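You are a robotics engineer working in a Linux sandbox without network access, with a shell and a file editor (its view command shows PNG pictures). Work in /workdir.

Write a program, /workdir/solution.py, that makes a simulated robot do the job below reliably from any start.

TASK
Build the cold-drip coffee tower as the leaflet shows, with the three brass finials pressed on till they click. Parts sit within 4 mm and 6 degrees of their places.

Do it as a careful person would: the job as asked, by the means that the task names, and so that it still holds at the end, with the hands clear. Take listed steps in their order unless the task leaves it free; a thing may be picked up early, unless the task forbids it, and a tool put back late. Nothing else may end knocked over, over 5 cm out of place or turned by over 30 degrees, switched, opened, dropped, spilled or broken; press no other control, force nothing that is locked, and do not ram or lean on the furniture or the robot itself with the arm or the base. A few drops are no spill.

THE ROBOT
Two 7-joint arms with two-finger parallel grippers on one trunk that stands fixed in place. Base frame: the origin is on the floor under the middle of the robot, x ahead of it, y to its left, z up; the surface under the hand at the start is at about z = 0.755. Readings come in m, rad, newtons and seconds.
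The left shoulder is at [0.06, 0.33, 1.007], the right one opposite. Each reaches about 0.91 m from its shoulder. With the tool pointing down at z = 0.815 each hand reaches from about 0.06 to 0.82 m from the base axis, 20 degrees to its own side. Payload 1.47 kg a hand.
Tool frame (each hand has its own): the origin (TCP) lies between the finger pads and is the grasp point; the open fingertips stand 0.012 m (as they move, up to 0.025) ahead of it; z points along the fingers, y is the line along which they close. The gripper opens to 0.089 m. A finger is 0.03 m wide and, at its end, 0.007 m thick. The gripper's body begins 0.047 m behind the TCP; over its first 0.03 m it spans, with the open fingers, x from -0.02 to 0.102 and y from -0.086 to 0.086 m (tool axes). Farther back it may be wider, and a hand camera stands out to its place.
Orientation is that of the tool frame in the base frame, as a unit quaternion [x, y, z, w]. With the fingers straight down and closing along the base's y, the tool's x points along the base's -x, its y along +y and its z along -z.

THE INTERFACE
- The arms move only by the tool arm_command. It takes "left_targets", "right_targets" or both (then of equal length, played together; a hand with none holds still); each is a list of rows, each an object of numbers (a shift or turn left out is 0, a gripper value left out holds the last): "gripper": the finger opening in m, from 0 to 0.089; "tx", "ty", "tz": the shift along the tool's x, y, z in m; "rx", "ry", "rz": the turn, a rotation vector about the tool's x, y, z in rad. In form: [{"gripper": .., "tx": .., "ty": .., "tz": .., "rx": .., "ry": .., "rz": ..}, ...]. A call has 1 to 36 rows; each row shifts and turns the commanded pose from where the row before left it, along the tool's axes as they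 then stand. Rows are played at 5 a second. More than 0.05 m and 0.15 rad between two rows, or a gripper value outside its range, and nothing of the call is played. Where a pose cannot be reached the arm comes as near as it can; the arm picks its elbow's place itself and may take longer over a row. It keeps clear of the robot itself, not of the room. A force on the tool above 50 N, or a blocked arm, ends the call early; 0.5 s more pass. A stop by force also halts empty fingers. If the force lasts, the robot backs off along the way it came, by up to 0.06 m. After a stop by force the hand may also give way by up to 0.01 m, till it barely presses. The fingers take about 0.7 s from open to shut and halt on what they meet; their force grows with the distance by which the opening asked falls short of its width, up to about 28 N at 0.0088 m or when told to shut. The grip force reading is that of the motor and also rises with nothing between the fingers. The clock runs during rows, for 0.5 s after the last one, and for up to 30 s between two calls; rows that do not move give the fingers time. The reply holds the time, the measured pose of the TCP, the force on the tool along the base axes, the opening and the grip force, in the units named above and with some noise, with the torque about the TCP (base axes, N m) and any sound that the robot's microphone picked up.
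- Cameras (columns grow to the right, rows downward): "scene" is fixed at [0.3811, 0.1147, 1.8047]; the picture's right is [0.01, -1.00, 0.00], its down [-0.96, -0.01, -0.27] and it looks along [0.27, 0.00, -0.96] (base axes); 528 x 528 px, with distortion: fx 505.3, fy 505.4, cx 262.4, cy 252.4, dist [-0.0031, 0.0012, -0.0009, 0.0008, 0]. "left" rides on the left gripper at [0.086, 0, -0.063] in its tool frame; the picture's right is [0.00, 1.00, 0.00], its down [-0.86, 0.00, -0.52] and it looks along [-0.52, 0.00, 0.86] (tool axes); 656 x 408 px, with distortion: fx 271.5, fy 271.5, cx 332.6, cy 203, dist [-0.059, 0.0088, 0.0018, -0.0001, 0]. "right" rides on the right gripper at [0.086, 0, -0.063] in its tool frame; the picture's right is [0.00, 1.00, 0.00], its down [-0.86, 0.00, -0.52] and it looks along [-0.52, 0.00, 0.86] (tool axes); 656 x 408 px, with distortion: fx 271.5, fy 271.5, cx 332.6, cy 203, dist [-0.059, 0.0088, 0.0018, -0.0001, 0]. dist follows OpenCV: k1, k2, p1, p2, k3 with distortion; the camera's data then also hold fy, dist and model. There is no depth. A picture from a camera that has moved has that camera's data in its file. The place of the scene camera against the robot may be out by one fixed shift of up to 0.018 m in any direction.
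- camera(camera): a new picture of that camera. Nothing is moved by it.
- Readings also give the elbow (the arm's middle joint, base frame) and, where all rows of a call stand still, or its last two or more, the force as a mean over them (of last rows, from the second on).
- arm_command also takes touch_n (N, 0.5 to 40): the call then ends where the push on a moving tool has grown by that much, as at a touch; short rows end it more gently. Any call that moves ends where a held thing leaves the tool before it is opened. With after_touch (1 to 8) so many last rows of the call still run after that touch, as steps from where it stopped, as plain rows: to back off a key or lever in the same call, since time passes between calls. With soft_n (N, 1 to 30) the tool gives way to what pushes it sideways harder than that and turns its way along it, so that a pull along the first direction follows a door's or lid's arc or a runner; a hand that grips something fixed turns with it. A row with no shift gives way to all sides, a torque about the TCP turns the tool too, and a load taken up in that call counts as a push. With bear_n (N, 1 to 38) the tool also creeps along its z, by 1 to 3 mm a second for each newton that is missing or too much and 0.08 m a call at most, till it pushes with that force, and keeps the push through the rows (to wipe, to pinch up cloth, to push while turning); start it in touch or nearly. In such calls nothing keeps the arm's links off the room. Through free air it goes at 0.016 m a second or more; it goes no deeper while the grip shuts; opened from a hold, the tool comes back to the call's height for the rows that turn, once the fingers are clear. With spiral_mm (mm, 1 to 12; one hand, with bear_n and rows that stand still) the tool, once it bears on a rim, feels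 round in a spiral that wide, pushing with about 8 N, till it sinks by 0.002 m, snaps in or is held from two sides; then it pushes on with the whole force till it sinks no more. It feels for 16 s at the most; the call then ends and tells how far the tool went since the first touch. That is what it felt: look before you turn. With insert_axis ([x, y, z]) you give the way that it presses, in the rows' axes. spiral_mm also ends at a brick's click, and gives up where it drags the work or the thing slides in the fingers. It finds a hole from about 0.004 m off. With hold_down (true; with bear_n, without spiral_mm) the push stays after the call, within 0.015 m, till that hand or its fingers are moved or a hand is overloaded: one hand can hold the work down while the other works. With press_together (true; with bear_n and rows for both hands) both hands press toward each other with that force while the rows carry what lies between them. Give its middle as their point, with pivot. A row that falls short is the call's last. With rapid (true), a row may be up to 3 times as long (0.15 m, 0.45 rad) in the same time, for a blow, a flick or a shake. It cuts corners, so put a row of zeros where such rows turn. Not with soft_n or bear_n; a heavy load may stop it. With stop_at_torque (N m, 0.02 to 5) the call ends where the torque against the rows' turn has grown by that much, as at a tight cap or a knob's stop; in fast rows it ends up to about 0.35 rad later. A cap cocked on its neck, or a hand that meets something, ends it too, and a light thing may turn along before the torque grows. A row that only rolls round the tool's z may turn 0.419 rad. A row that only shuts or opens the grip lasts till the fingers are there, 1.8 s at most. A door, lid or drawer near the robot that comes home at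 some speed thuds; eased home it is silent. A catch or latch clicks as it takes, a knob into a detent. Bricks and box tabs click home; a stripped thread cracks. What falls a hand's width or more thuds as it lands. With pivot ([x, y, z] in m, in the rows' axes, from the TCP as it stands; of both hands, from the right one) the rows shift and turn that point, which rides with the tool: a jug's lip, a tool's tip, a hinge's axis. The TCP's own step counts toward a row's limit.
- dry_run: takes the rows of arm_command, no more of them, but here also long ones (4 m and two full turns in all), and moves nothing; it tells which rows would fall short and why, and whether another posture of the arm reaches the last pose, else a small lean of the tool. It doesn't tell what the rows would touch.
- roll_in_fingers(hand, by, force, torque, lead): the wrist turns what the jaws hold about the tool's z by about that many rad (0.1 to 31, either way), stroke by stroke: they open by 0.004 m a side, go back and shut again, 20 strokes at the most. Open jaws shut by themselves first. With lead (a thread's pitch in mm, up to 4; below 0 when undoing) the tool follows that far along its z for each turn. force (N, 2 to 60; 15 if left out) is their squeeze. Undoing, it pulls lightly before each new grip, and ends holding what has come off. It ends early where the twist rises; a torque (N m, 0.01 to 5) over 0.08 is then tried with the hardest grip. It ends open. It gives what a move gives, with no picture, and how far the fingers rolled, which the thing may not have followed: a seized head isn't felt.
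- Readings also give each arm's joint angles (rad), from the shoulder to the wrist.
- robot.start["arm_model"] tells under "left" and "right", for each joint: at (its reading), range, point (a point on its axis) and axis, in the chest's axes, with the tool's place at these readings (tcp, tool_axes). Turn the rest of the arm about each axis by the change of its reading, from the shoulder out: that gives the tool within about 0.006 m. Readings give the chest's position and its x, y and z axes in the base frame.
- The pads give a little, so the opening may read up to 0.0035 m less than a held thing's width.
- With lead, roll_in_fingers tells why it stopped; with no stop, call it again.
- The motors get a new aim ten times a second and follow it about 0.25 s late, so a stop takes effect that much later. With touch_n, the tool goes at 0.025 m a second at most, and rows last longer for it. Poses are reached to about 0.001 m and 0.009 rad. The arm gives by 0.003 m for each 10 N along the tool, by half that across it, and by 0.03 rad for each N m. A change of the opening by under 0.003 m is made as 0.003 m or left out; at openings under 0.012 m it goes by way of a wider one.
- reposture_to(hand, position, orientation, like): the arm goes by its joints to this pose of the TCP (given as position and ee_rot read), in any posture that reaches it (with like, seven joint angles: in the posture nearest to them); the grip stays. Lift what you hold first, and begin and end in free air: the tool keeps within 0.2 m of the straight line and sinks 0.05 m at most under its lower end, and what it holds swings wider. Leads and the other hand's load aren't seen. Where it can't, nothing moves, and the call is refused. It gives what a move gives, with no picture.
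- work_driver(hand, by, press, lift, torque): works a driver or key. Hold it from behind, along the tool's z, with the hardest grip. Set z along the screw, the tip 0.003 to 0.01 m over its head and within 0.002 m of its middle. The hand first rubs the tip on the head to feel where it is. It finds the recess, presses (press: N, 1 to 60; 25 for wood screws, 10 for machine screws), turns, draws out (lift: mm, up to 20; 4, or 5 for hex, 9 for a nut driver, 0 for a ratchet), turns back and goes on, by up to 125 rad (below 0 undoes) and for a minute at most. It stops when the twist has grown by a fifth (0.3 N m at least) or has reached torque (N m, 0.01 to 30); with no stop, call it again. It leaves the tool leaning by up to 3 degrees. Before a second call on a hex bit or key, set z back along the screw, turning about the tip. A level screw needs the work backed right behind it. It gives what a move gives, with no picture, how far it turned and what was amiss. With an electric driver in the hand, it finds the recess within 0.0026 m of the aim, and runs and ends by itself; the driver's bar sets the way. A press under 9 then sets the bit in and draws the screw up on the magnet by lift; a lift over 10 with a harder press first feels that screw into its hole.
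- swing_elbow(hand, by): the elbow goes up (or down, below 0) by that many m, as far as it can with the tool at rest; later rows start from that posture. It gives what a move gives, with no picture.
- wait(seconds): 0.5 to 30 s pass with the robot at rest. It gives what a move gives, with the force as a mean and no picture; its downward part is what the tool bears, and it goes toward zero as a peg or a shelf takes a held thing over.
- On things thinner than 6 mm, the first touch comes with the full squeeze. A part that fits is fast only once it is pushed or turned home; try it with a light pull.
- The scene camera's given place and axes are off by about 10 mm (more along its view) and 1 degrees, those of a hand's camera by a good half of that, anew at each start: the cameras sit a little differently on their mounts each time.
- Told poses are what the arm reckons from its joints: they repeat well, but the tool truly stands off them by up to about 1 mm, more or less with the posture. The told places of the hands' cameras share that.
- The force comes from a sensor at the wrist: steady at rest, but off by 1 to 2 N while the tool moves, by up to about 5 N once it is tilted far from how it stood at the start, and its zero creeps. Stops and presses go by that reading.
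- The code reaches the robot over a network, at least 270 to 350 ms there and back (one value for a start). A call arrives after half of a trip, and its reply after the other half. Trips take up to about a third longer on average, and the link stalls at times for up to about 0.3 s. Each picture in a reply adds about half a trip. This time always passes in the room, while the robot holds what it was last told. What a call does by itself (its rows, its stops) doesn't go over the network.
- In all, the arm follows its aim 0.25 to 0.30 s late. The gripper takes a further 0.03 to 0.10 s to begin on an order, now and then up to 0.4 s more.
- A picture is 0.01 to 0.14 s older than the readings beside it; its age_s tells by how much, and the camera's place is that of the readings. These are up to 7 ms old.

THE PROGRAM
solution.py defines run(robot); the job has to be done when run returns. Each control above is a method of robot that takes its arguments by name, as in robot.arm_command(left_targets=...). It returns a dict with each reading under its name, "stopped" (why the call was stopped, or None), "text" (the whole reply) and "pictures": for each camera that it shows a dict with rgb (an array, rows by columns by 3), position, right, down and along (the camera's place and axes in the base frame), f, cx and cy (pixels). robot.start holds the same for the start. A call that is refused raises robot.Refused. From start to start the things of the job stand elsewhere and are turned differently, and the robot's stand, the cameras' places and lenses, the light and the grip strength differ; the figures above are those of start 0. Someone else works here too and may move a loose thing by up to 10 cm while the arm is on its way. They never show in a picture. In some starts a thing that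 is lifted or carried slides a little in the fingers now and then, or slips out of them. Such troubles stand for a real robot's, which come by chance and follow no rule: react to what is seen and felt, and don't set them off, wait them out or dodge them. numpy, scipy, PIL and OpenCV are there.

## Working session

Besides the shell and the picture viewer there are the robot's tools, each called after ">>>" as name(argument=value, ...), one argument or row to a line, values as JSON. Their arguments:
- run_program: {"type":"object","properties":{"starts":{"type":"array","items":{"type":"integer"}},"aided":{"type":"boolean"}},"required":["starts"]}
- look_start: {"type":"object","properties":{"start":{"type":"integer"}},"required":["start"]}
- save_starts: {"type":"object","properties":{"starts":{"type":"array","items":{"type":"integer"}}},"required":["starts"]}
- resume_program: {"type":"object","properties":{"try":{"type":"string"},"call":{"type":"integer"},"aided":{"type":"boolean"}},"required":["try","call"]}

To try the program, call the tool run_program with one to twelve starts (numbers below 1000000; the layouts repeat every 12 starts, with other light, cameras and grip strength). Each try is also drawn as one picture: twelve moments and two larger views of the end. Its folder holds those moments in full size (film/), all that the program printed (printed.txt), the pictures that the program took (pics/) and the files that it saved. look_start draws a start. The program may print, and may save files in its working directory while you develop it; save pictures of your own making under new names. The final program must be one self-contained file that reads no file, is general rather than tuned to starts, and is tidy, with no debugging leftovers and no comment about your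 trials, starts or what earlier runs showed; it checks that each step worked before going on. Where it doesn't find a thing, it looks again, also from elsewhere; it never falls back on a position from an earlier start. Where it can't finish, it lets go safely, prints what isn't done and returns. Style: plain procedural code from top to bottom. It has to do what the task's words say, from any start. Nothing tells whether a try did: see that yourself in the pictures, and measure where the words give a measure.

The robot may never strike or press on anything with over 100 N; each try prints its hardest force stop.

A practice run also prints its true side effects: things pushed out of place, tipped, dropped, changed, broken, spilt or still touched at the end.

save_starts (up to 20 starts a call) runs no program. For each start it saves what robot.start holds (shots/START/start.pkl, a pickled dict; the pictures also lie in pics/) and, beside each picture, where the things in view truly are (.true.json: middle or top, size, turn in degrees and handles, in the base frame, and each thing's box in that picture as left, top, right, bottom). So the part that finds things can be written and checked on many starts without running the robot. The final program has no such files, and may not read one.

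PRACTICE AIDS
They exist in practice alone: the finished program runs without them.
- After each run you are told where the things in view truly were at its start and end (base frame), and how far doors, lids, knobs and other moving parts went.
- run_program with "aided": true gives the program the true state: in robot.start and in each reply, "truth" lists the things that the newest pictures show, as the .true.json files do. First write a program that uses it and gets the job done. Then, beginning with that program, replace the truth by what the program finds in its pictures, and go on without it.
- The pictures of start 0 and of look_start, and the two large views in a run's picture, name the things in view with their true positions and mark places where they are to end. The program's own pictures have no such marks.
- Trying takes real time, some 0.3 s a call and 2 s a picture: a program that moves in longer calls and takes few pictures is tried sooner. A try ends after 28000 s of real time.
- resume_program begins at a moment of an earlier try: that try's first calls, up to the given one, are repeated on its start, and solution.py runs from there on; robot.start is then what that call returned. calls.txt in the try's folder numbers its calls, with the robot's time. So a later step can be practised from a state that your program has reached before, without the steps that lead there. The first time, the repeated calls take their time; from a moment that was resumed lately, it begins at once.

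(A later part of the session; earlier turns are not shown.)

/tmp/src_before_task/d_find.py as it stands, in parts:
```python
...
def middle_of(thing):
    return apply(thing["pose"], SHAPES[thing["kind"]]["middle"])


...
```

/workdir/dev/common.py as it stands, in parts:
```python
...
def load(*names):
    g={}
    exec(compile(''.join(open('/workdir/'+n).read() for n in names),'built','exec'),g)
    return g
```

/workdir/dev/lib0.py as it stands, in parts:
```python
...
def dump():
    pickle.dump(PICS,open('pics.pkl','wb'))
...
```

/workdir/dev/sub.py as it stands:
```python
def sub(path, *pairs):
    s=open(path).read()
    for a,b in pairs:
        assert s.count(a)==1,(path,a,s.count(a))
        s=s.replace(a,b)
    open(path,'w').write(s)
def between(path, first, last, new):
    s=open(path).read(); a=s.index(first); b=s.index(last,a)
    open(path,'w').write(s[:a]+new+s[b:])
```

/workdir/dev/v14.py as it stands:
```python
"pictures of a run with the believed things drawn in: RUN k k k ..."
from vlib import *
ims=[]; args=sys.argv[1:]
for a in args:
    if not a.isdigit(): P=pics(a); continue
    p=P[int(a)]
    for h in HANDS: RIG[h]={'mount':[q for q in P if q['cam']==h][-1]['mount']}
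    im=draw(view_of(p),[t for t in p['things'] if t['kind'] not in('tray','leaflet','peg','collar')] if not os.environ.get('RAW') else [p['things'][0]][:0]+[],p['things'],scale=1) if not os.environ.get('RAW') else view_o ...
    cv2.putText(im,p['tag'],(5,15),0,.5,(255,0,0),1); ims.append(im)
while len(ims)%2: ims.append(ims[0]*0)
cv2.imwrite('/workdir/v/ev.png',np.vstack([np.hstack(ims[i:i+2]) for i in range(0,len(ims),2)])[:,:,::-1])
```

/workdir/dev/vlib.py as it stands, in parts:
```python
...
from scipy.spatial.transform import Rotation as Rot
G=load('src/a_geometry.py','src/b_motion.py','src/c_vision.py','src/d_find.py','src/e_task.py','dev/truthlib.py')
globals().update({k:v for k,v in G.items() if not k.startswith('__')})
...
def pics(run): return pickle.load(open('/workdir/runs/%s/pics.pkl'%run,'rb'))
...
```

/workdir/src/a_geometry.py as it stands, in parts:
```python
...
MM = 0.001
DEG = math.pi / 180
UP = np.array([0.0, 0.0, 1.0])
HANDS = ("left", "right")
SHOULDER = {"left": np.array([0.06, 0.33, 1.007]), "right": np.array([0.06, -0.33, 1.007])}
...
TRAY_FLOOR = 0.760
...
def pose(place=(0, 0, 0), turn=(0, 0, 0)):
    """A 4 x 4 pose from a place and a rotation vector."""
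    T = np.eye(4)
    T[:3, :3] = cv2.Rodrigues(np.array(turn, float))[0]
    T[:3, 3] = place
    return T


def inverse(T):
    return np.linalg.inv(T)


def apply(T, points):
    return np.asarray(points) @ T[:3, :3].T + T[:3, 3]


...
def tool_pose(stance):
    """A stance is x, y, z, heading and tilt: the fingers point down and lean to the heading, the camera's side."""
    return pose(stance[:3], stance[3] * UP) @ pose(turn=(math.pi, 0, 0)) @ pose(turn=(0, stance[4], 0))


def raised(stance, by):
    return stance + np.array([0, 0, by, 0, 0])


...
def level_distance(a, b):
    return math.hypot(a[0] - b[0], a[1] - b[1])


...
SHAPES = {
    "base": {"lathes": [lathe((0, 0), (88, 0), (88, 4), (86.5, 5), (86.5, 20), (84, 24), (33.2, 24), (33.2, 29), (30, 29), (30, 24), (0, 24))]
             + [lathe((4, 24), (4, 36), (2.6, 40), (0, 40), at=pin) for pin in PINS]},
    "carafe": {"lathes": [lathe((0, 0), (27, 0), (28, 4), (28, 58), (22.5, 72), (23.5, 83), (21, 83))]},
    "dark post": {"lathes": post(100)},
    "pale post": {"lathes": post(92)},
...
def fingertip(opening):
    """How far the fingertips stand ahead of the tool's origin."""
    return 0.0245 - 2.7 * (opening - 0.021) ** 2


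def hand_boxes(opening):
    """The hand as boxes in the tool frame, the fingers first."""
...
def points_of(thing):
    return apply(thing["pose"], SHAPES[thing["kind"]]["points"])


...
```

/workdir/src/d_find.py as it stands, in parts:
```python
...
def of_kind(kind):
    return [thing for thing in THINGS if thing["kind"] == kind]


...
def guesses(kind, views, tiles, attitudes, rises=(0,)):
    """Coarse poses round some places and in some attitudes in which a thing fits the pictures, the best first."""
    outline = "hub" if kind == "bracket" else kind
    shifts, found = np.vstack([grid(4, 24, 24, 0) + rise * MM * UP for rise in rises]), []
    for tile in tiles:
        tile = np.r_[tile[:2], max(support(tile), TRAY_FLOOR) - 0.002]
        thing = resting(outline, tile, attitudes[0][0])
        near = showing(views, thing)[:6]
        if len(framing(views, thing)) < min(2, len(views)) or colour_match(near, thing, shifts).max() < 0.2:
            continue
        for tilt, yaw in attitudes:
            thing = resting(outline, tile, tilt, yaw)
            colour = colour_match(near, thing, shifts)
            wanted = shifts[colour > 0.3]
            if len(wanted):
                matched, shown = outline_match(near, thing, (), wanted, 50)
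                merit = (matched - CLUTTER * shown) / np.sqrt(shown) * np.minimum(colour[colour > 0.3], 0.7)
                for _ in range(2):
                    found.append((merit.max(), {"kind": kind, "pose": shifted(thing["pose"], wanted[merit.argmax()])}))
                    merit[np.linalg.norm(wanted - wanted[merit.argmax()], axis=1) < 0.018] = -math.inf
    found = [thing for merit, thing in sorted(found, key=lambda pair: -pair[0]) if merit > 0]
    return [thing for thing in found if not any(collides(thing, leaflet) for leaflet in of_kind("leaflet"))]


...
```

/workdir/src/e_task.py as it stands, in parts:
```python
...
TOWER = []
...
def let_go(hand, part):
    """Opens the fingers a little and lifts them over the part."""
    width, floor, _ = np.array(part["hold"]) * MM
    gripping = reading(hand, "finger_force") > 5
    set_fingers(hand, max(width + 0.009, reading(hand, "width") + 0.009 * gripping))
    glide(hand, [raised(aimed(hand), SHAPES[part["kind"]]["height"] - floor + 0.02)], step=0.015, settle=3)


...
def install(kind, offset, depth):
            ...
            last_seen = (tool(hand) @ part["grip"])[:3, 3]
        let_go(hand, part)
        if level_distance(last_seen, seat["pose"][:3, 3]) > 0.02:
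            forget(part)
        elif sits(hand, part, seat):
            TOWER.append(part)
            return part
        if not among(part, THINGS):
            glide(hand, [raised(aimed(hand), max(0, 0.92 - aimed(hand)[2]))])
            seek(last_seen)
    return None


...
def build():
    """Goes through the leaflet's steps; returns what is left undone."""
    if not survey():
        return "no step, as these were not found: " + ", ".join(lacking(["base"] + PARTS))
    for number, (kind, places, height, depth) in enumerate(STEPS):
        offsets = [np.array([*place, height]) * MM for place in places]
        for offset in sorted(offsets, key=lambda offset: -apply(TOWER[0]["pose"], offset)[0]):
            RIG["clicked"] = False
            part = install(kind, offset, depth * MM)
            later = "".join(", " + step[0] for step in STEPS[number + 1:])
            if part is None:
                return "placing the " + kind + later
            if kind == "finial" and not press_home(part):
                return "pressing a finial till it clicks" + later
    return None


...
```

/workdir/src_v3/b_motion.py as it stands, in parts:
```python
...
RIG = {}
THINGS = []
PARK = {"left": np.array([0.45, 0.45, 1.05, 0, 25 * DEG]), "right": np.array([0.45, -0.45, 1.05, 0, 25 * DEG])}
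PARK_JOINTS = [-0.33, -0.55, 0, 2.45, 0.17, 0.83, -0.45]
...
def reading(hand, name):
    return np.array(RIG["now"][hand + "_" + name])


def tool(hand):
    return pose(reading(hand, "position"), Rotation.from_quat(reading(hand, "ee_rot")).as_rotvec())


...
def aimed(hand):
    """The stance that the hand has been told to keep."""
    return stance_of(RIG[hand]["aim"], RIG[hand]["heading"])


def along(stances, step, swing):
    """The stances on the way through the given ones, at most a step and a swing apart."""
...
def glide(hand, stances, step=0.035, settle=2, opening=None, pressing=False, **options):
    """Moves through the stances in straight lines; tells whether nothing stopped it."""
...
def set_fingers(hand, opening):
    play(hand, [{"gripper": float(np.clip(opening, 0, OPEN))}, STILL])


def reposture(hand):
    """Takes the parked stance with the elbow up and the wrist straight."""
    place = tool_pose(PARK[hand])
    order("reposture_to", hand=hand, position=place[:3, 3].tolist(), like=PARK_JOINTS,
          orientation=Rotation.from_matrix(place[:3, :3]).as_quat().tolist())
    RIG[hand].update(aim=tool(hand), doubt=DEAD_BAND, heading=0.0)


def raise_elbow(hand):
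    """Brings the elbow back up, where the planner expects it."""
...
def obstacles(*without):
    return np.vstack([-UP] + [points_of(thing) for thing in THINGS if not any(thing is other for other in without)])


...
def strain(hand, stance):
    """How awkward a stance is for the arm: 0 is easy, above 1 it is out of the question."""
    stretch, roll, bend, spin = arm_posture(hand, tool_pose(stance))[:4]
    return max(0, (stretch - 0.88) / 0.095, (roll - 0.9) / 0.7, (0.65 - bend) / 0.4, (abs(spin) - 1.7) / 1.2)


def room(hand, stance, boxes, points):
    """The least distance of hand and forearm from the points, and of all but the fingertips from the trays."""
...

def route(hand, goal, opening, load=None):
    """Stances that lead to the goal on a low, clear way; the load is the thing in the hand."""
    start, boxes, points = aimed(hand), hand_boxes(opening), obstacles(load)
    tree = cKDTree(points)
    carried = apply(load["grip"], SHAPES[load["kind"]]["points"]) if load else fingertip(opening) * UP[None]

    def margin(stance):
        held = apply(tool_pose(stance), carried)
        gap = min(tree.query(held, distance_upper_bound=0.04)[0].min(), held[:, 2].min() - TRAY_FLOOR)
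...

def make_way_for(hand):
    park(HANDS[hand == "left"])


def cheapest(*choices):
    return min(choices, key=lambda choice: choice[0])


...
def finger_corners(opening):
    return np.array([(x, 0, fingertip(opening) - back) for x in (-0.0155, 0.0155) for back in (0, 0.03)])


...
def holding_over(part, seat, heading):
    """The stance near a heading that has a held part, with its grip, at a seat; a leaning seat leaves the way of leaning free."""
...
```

View /workdir/runs/013_start212/film.png

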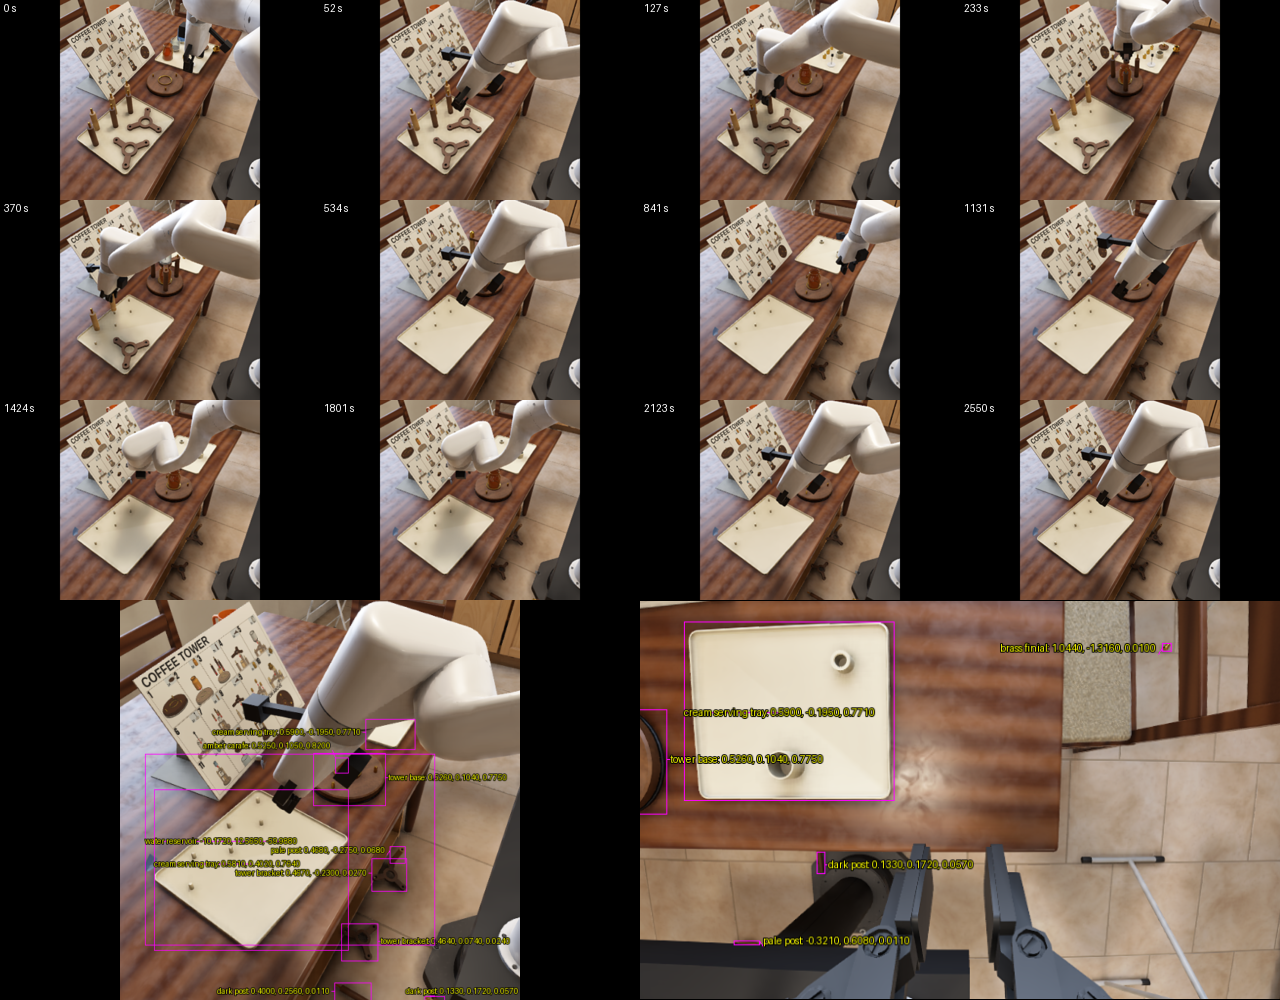

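```bash
cd /workdir/dev; cat > q1.py <<'E'
from vlib import *
P=pics('013_start212'); p=P[85]
THINGS[:]=p['things']; TOWER[:]=[t for t,w in zip(THINGS,p['tower']) if w]
lid=of_kind('lid')[0]; hand='right'
st=np.array([.6642,.0116,.8322,-58.9*DEG,-5.9*DEG]); lid['grip']=inverse(tool_pose(raised(st,-.0245)))@lid['pose']
RIG[hand]={'aim':tool_pose(st),'heading':st[3]}
base=of_kind('base')[0]
goal=raised(holding_over(lid,base['pose']@pose((0,0,.32)),39*DEG),.034)
pickle.dump((THINGS,lid,hand,st,goal,.016),open('/tmp/route_212.pkl','wb'))
t0=time.time(); way=route(hand,goal,.016,lid); print(time.time()-t0)
f=lambda s:np.r_[s[:3]*1000,s[3:]/DEG].round().astype(int)
print([f(s) for s in way])
pts=obstacles(lid); boxes=hand_boxes(.016)
for s in along([st,*way],.02,.12): print(f(s),'room %.0f strain %.2f'%(room(hand,s,boxes,pts)*1000,strain(hand,s)))
E
OMP_NUM_THREADS=1 python q1.py; cut -c1-200 ../runs/013_start209/brief.txt | sed 's/np.float64//g' | head -40
```

```text
8.373735427856445
[array([664,  12, 932, -59,  -6]), array([ 437,   51, 1042,  -10,    5]), array([ 570,   90, 1152,   39,   32]), array([ 570,   90, 1152,   39,   32])]
[664  12 849 -59  -6] room 27 strain 0.88
[664  12 866 -59  -6] room 31 strain 0.93
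[664  12 882 -59  -6] room 37 strain 0.97
[664  12 899 -59  -6] room 40 strain 1.03
[664  12 916 -59  -6] room 40 strain 1.09
[664  12 932 -59  -6] room 40 strain 1.16
[647  15 941 -55  -5] room 26 strain 1.00
[629  18 949 -51  -4] room 12 strain 0.84
[612  21 958 -48  -3] room 8 strain 0.69
[594  24 966 -44  -2] room -3 strain 0.53
[577  27 974 -40  -2] room -14 strain 0.37
[559  30 983 -36  -1] room -17 strain 0.22
[542  33 991 -33   0] room -12 strain 0.07
[ 525   36 1000  -29    1] room -6 strain 0.00
[ 507   39 1008  -25    2] room -0 strain 0.00
[ 490   42 1017  -21    3] room 13 strain 0.00
[ 472   45 1025  -17    4] room 30 strain 0.00
[ 455   48 1033  -14    4] room 29 strain 0.00
[ 437   51 1042  -10    5] room 35 strain 0.00
[ 452   55 1054   -5    8] room 40 strain 0.00
[ 467   59 1066    1   11] room 40 strain 0.00
[ 482   64 1078    6   14] room 40 strain 0.00
[ 496   68 1091   12   17] room 33 strain 0.00
[ 511   72 1103   17   20] room 19 strain 0.00
[ 526   77 1115   23   23] room 16 strain 0.00
[ 541   81 1127   28   26] room 20 strain 0.00
[ 556   85 1139   34   29] room 29 strain 0.00
[ 570   90 1152   39   32] room 40 strain 0.00
[ 570   90 1152   39   32] room 40 strain 0.00

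  56.6 survey True pics 12 lacking [] real 718 s
 397.9 !! pale post#10 thud stopped in row 13 (left hand): the held thing left the tool; the commanded pose 
 397.9   lower pale post#10 False tries 0 foot-seat [-110.   185.4  -19.1]
 399.3 !! pale post#10 thud, thud, thud 
 412.1 recognise 1 49 s []
 481.8 recognise 1 68 s [('pale post', [324.0, 521.0, 813.0], 0, 0.49)]
 521.0 recognise 1 16 s []
 585.5 recognise 1 97 s [('pale post', [324.0, 520.0, 813.0], 0, 0.37)]
 624.7 recognise 1 28 s []
 624.7 !! no plan pale post#10
 661.7 recognise 1 7 s [('pale post', [637.0, 66.0, 813.0], 180, (0.4))]
 690.0 recognise 1 2 s []
 734.7 recognise 1 63 s [('pale post', [341.0, 500.0, 813.0], 0, 0.57)]
 768.8 !! pale post#10 not there, a 0.06 
 784.1 recognise 1 34 s []
 853.2 recognise 1 67 s []
 931.0 recognise 1 80 s []
 931.0 !! no plan pale post#10
 973.1 recognise 1 9 s [('pale post', [638.0, 67.0, 808.0], 4, (0.37))]
1002.9 recognise 1 1 s []
1046.7 recognise 1 36 s [('pale post', [346.0, 471.0, 813.0], 0, (0.32))]
1085.7 recognise 1 16 s []
1151.1 recognise 1 86 s [('pale post', [320.0, 472.0, 813.0], 0, (0.27))]
1190.4 recognise 1 20 s []
1190.4 !! no plan pale post#10
1225.8 recognise 1 10 s []
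1282.2 recognise 1 43 s [('pale post', [330.0, 530.0, 813.0], 0, 0.55)]
1314.9 !! pale post#10 not there, a 0.13 
1330.4 recognise 1 27 s []
1400.8 recognise 1 61 s []
1478.4 recognise 1 73 s []
1478.4 !! no plan pale post#10
1520.6 recognise 1 9 s []
1574.8 recognise 1 51 s [('pale post', [332.0, 526.0, 813.0], 0, 0.55)]
1607.5 !! pale post#10 not there, a 0.13 
1618.5 !! text left hand out of reach, approached as far as the arm can: row 1
1629.4 recognise 1 28 s []
1698.8 recognise 1 62 s []
1776.7 recognise 1 80 s []
```

```bash
cd /workdir; awk '$1>=388 && $1<=413' runs/013_start209/log.txt | sed 's/np.float64//g' | cut -c1-215; cd dev; awk '$1>=388 && $1<=482' ../runs/013_start209/log.txt | grep pic | tr '\n' ' '; k=$(awk '$1>=399' ../runs/013_start209/log.txt | grep -m1 pic | awk '{print $3}'); RAW=1 python v14.py 013_start209 $k $((k+1)) $((k+3)) $((k+4)) $((k+6)) $((k+8))
```

```text
 389.7     arm_com l 2 [682.9 359.3 847.4] [ 0.  11.9] F [-0.4 -0.4  0.8] w 21.8 25.3 q [-0.2  0.5  0.2  1.8 -0.2  0.7  0.1] sag [  1. -26.   2.]   
 391.6     arm_com l 5 [682.5 359.5 871.8] [ 0.  11.9] F [-0.1 -0.3  0.3] w 21.8 25.7 q [-0.3  0.5  0.2  1.8 -0.1  0.7  0. ] sag [  1. -25.   2.]   
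 397.9     arm_com l 23 [463.7 106.4 957.2] [-22.4   5.7] F [ 0.  -0.6  0.5] w 11.7 0.1 q [-0.  -0.1  0.5  2.2  0.   0.9  0.1] sag [ 7. 13.  0.] thud stopped in row 13 (left hand): the held thing left the tool; the 
 397.9 !! pale post#10 thud stopped in row 13 (left hand): the held thing left the tool; the commanded pose 
 397.9   lower pale post#10 False tries 0 foot-seat [-110.   185.4  -19.1]
 399.3     arm_com l 2 [463.7 106.4 957.3] [-22.4   5.9] F [-0.2 -0.4  0.5] w 30.4 0.1 q [-0.  -0.1  0.5  2.2  0.   0.9  0.1] sag [ 6. 13.  0.] thud, thud, thud  
 399.3 !! pale post#10 thud, thud, thud 
 402.0     arm_com l 9 [ 463.6  106.6 1033.3] [-22.4   5.9] F [-0.4 -0.8  0.6] w 30.4 0.2 q [-0.  -0.2  0.5  2.   0.1  1.2  0.1] sag [10. 20.  0.]   
 403.5     arm_com l 3 [ 463.5  106.7 1033.2] [-22.4   5.9] F [-0.1 -0.4  0.3] w 30.4 0.1 q [-0.  -0.2  0.5  2.   0.1  1.2  0.1] sag [10. 20.  0.]   
 405.8     arm_com l 7 [384.  149.5 930.5] [-28.9   9.7] F [ 0.  -0.7  0.9] w 30.4 0.1 q [ 0.1 -0.4  0.4  2.6  0.3  0.8 -0.2] sag [25. 48.  4.]   
 405.8   pic 50
 408.7     arm_com l 7 [456.   30.6 929.1] [-28.9   9.7] F [-0.1 -0.4  0.5] w 30.4 0.1 q [ 0.   0.   0.6  2.2 -0.1  0.8  0.2] sag [-2. -3.  0.]   
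 408.7   pic 51
 412.1     arm_com l 9 [522.5 151.3 929.7] [-28.9   9.7] F [-0.1 -0.6  0.6] w 30.4 0.0 q [-0.1  0.   0.4  2.2  0.   0.8 -0.2] sag [-1. -2.  0.]   
 412.1   pic 52
 412.1 recognise 1 49 s []
 405.8   pic 50  408.7   pic 51  412.1   pic 52  443.7   pic 53  447.0   pic 54  450.0   pic 55  454.7   pic 56  458.0   pic 57  463.6   pic 58  466.9   pic 59  469.9   pic 60  474.6   pic 61  477.9   pic 62 
```

View /workdir/v/ev.png

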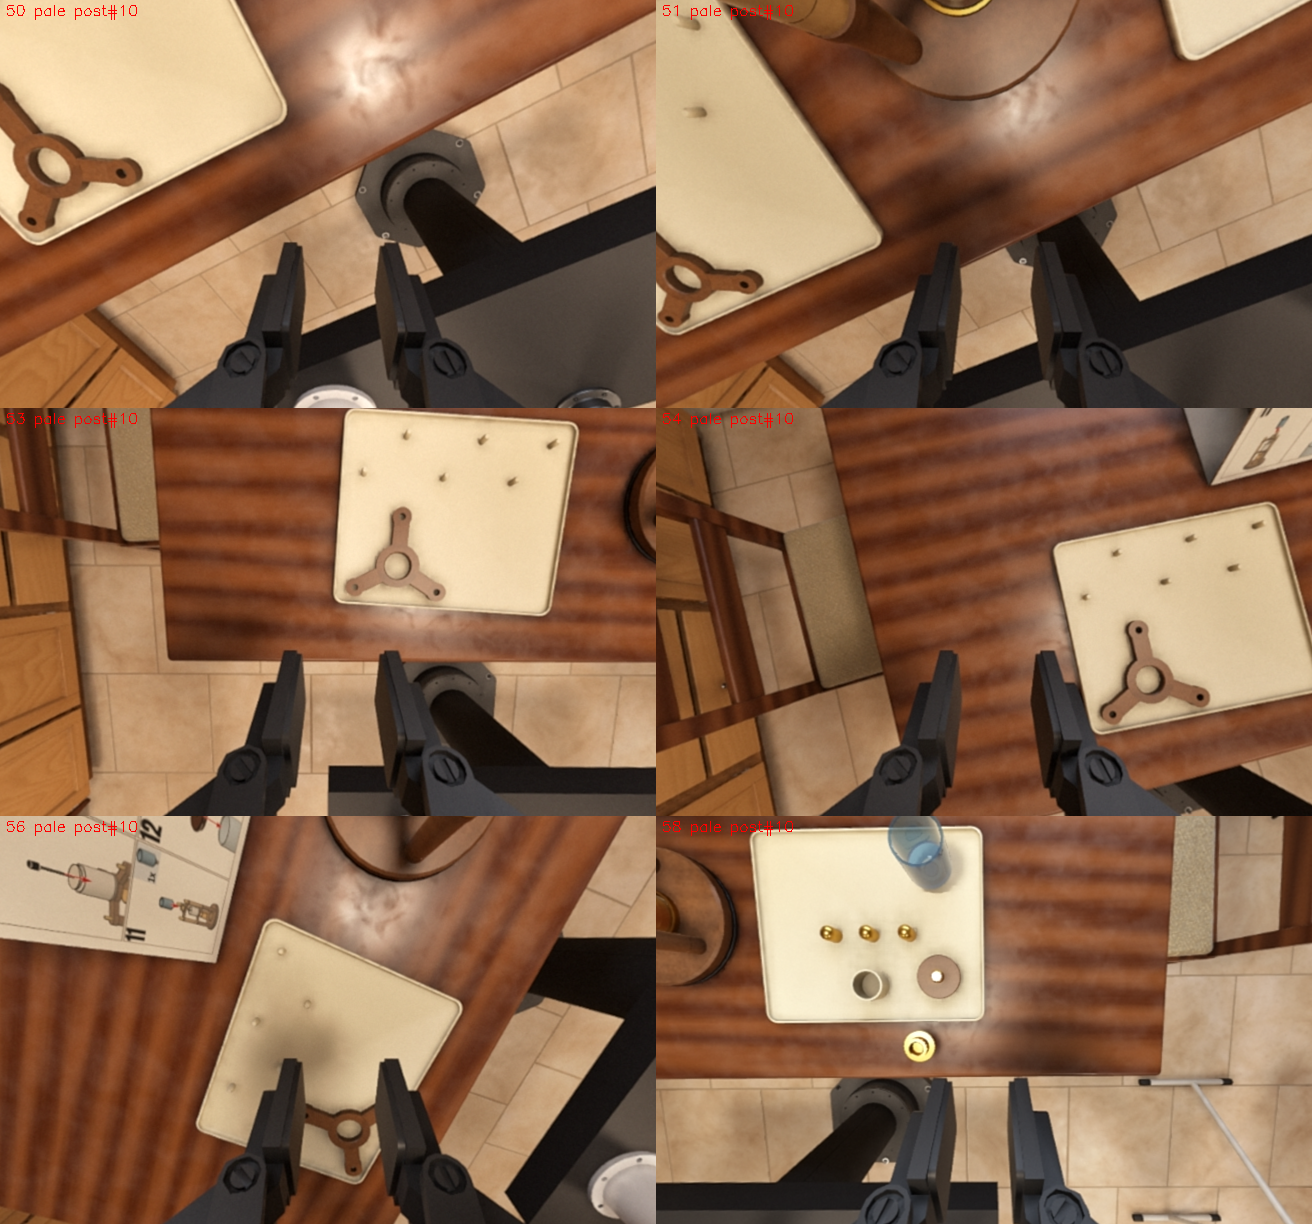

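```bash
cd /workdir; rm -rf src_v4; cp -r src src_v4; python - <<'E'
import sys; sys.path.insert(0,'dev')
from sub import *
between('src/b_motion.py','def route(','def make_way_for','''def crowding_between(hand, start, goal, opening, load):
    """A function that tells how cramped a stance on the way is: 0 with ample room, 1 in touch, more if it is out of reach."""
    boxes, points = hand_boxes(opening), obstacles(load)
    tree = cKDTree(points)
    carried = apply(load["grip"], SHAPES[load["kind"]]["points"]) if load else fingertip(opening) * UP[None]

    def margin(stance):
        held = apply(tool_pose(stance), carried)
        gap = min(tree.query(held, distance_upper_bound=0.04)[0].min(), held[:, 2].min() - TRAY_FLOOR)
        return min(gap, room(hand, stance, boxes, points))

    ends = ((start, margin(start)), (goal, max(0, margin(goal))))
    awkward = max(0.9, strain(hand, start), strain(hand, goal))

    def crowding(stance):
        wanted = min(0.025, *(gap + 0.15 * level_distance(stance, end) for end, gap in ends)) - 0.002
        return max(0, (wanted - margin(stance)) / max(wanted, 0.005), 6 * (strain(hand, stance) - awkward))

    return crowding


def plain_ways(start, goal):
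    """Ways up, across and down, some with a bend toward the robot or with the hand at an easier tilt."""
    ways = [[goal]]
    for height in np.arange(min(start[2], goal[2]), max(start[2], goal[2], 1.0) + 0.2, 0.025):
        first, last = (raised(stance, max(0, height - stance[2])) for stance in (start, goal))
        ways.append([first, last, goal])
        for back, upright in ((0.0, 0.4), (0.1, 1), (0.1, 0.4), (0.18, 0.4)):
            middle = (first + last) / 2 * (1, 1, 1, 1, upright) - (back, 0, 0, 0, 0)
            ways.append([first, middle, last, goal])
        easy = [np.r_[stance[:4], np.clip(stance[4], 15 * DEG, 25 * DEG)] for stance in (first, last)]
        for stub in (0.04, 1) if max(abs(start[4] - 20 * DEG), abs(goal[4] - 20 * DEG)) > 15 * DEG else ():
            out, home = (raised(end, min(stub, top[2] - end[2])) for end, top in ((start, first), (goal, last)))
            ways += [[out, *easy, home, goal], [out, (easy[0] + easy[1]) / 2, last, goal]]
    return ways


def plain_route(start, goal, crowding, loaded):
    """The best of the plain ways, if one is free; a load is rather not carried toward the table's edge."""
    best, choices = (math.inf, None), []
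    for way in plain_ways(start, goal):
        swerve = min(start[0], goal[0]) - min(stance[0] for stance in [start, *way])
        choices.append((0.01 * len(along([start, *way], 0.01, 0.04)) + 12 * swerve * loaded, way))
    for length, way in sorted(choices, key=lambda pair: pair[0]):
        worst = 0
        for stance in along([start, *way], 0.02, 0.12):
            if worst > 0.5 or length + 3 * worst >= best[0]:
                break
            worst = max(worst, crowding(stance))
        best = cheapest(best, (length + 3 * worst, way)) if worst <= 0.5 else best
    return best[1]


def winding_route(start, goal, free):
    """A way through free stances, if two trees that grow at random from its ends meet; its needless corners are cut."""
    chance, trees = np.random.default_rng(0), ([[start]], [[goal]])
    low, high = np.minimum(start, goal) - (0.1, 0.15, 0, 0.3, 0.2), np.maximum(start, goal) + (0.05, 0.15, 0.15, 0.3, 0.5)
    for trial in range(400):
        target, branches = chance.uniform(low, high), {}
        for side in (trial % 2, 1 - trial % 2):
            branch = min(trees[side], key=lambda branch: np.linalg.norm((branch[-1] - target) * (1, 1, 1, 0.15, 0.15)))
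            for stance in itertools.takewhile(free, along([branch[-1], target], 0.015, 0.1)):
                branch = branch + [stance]
                trees[side].append(branch)
            target, branches[side] = branch[-1], branch
        if np.allclose(branches[0][-1], branches[1][-1]):
            ahead, way = branches[0][1:] + branches[1][::-1], [start]
            while ahead:
                last = next((k for k in range(len(ahead) - 1, 0, -2) if all(map(free, along([way[-1], ahead[k]], 0.015, 0.1)))), 0)
                way, ahead = way + [ahead[last]], ahead[last + 1:]
            return way[1:]
    return None


def travel(hand, goal, opening=None, load=None):
    """Goes to a stance round all that is known, slowly and by feel where no plain way is free; tells whether the hand got there."""
    if abs(reading(hand, "joint angles")[0]) > 2 and goal is not PARK[hand]:
        park(hand, load)
    start, care = aimed(hand), {}
    crowding = crowding_between(hand, start, goal, max(reading(hand, "width"), opening or 0), load)
    way = plain_route(start, goal, crowding, load is not None)
    for most in (0.2, 0.55):
        if way is None and crowding(goal) < most:
            way, care = winding_route(start, goal, lambda stance: crowding(stance) < most), {"touch_n": 10, "step": 0.01}
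    arrived = way is not None and glide(hand, way, opening=opening, settle=3, **care)
    if arrived and goal is not PARK[hand]:
        raise_elbow(hand)
    return arrived and np.linalg.norm(tool(hand)[:3, 3] - goal[:3]) < 0.01


def park(hand, load=None):
    for _ in range(3):
        if np.linalg.norm(aimed(hand) - PARK[hand]) < 0.05 or travel(hand, PARK[hand], load=load):
            if np.abs(reading(hand, "joint angles") - PARK_JOINTS).max() > 0.45:
                reposture(hand)
            return


''')
sub('src/e_task.py',
('''    width, floor, _ = np.array(part["hold"]) * MM
    gripping = reading(hand, "finger_force") > 5
    set_fingers(hand, max(width + 0.009, reading(hand, "width") + 0.009 * gripping))
    glide(hand, [raised(aimed(hand), SHAPES[part["kind"]]["height"] - floor + 0.02)], step=0.015, settle=3)
''','''    width, gripping = part["hold"][0] * MM, reading(hand, "finger_force") > 5
    top = points_of({**part, "pose": tool(hand) @ part["grip"]} if gripping else part)[:, 2].max()
    tips = apply(tool(hand), finger_corners(width))[:, 2].min()
    set_fingers(hand, max(width + 0.009, reading(hand, "width") + 0.009 * gripping))
    glide(hand, [raised(aimed(hand), max(0, top + 0.02 - tips))], step=0.015, settle=3)
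'''),
('''            glide(hand, [raised(aimed(hand), max(0, 0.92 - aimed(hand)[2]))])
''','''            travel(hand, raised(aimed(hand), max(0, 0.92 - aimed(hand)[2])))
'''),
('''        for offset in sorted(offsets, key=lambda offset: -apply(TOWER[0]["pose"], offset)[0]):
''','''        shoulder = SHOULDER[HANDS[int(middle_of(of_kind(kind)[0])[1] < middle_of(TOWER[0])[1])]]
        for offset in sorted(offsets, key=lambda offset: -level_distance(apply(TOWER[0]["pose"], offset), shoulder)):
'''))
sub('src/d_find.py',('''    for tile in tiles:
        tile = np.r_''','''    table_edge = min((tray["pose"][0, 3] - 0.21 for tray in of_kind("tray")), default=0)
    for tile in (tile for tile in tiles if tile[0] > table_edge):
        tile = np.r_'''))
E
grep -n "route(" dev/*.py | cut -c1-120; ls /tmp/ev_* | wc -l; cat dev/p3.py
```

```text
dev/p2.py:6:t=time.time(); w=route('right',goal,.027,part); print(time.time()-t)
dev/q1.py:10:t0=time.time(); way=route(hand,goal,.016,lid); print(time.time()-t0)
33
"plans for recorded awkward poses"
from vlib import *
def seat_for(tower):
    k=len(tower)-1; n=0
    for kind,places,h,depth in STEPS:
        offs=sorted([np.array([*p,h])*MM for p in places],key=lambda o:-apply(tower[0]['pose'],o)[0])
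        for o in offs:
            if n==k: return kind,{'pose':tower[0]['pose']@pose(o),'on tower':True,'depth':depth*MM,'cost':0},0
            n+=1
if __name__=='__main__':
  for f in sys.argv[1:]:
    T,flags=pickle.load(open(f,'rb')); THINGS[:]=T; TOWER[:]=[t for t,fl in zip(T,flags) if fl]; TOWER.sort(key=lambda t:t['kind']!='base')
    part=T[-1]; kind,seat,depth=seat_for(TOWER)
    THINGS[:]=[t for t in THINGS if t is part or not among(t,loose(part['kind']))]
    t0=time.time(); r=choose(kind,seat,depth)
    print(f[8:-4],kind,'at',np.round((middle_of(part)-TOWER[0]['pose'][:3,3])*1000),'tilt %.0f az %.0f'%(tilt_of(part['pose'])/DEG,azimuth(part['pose'][:3,2])/DEG),end=' -> ')
    if r:
        p=r; goal=p['goal']; print(p['hand'],p['hold'],'skew %.0f'%(skew_of(part,p['pick'][3])/DEG),np.round(p['opening']*1000),np.round(p['pick'][3:]/DEG),np.round(p['place'][3:]/DEG),'seat' if goal is seat else 'spot %.0f'%(tilt_of(goal['pose'])/DEG),'%.0f s'%(time.time()-t0),flush=True)
    else: print('none','%.0f s'%(time.time()-t0),flush=True)
```

```bash
cd /workdir; ls; ls dev src; wc -l src/*; cat dev/build.sh
```

```text
__pycache__
dev
pics
runs
shots
solution.py
src
src_v1
src_v2
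src_v3
src_v4
start0
v
dev:
aided1.py
ba0.py
build.sh
c1.py
cal.py
col.py
common.py
drops.py
e1.py
e2.py
f1.py
fing.py
fing2.py
g1.py
hough.py
l1.py
lib0.py
meas.py
mock.py
mock2.py
mounts.pkl
mounts_f.pkl
p1.py
p2.py
p3.py
p4.py
p5.py
plan1.py
prof.py
q1.py
r1.py
r2.py
r3.py
s1.py
s10.py
s11.py
s2.py
s3.py
s4.py
s5.py
s6.py
s7.py
s8.py
s9.py
show.py
sub.py
t1.py
t2.py
t3.py
t4.py
t5.py
trace.py
truthlib.py
v1.py
v10.py
v11.py
v12.py
v13.py
v14.py
v2.py
v3.py
v4.py
v5.py
v6.py
v7.py
v8.py
v9.py
v9r.py
view.py
vlib.py

src:
a_geometry.py
b_motion.py
c_vision.py
d_find.py
e_task.py
  216 src/a_geometry.py
  405 src/b_motion.py
  205 src/c_vision.py
  254 src/d_find.py
  373 src/e_task.py
 1453 total
#!/bin/bash
cd /workdir; cat src/[a-e]_*.py > solution.py
if [ "$1" = dev ]; then cat dev/truthlib.py dev/trace.py $2 >> solution.py; fi
python -m py_compile solution.py && wc -l solution.py
```

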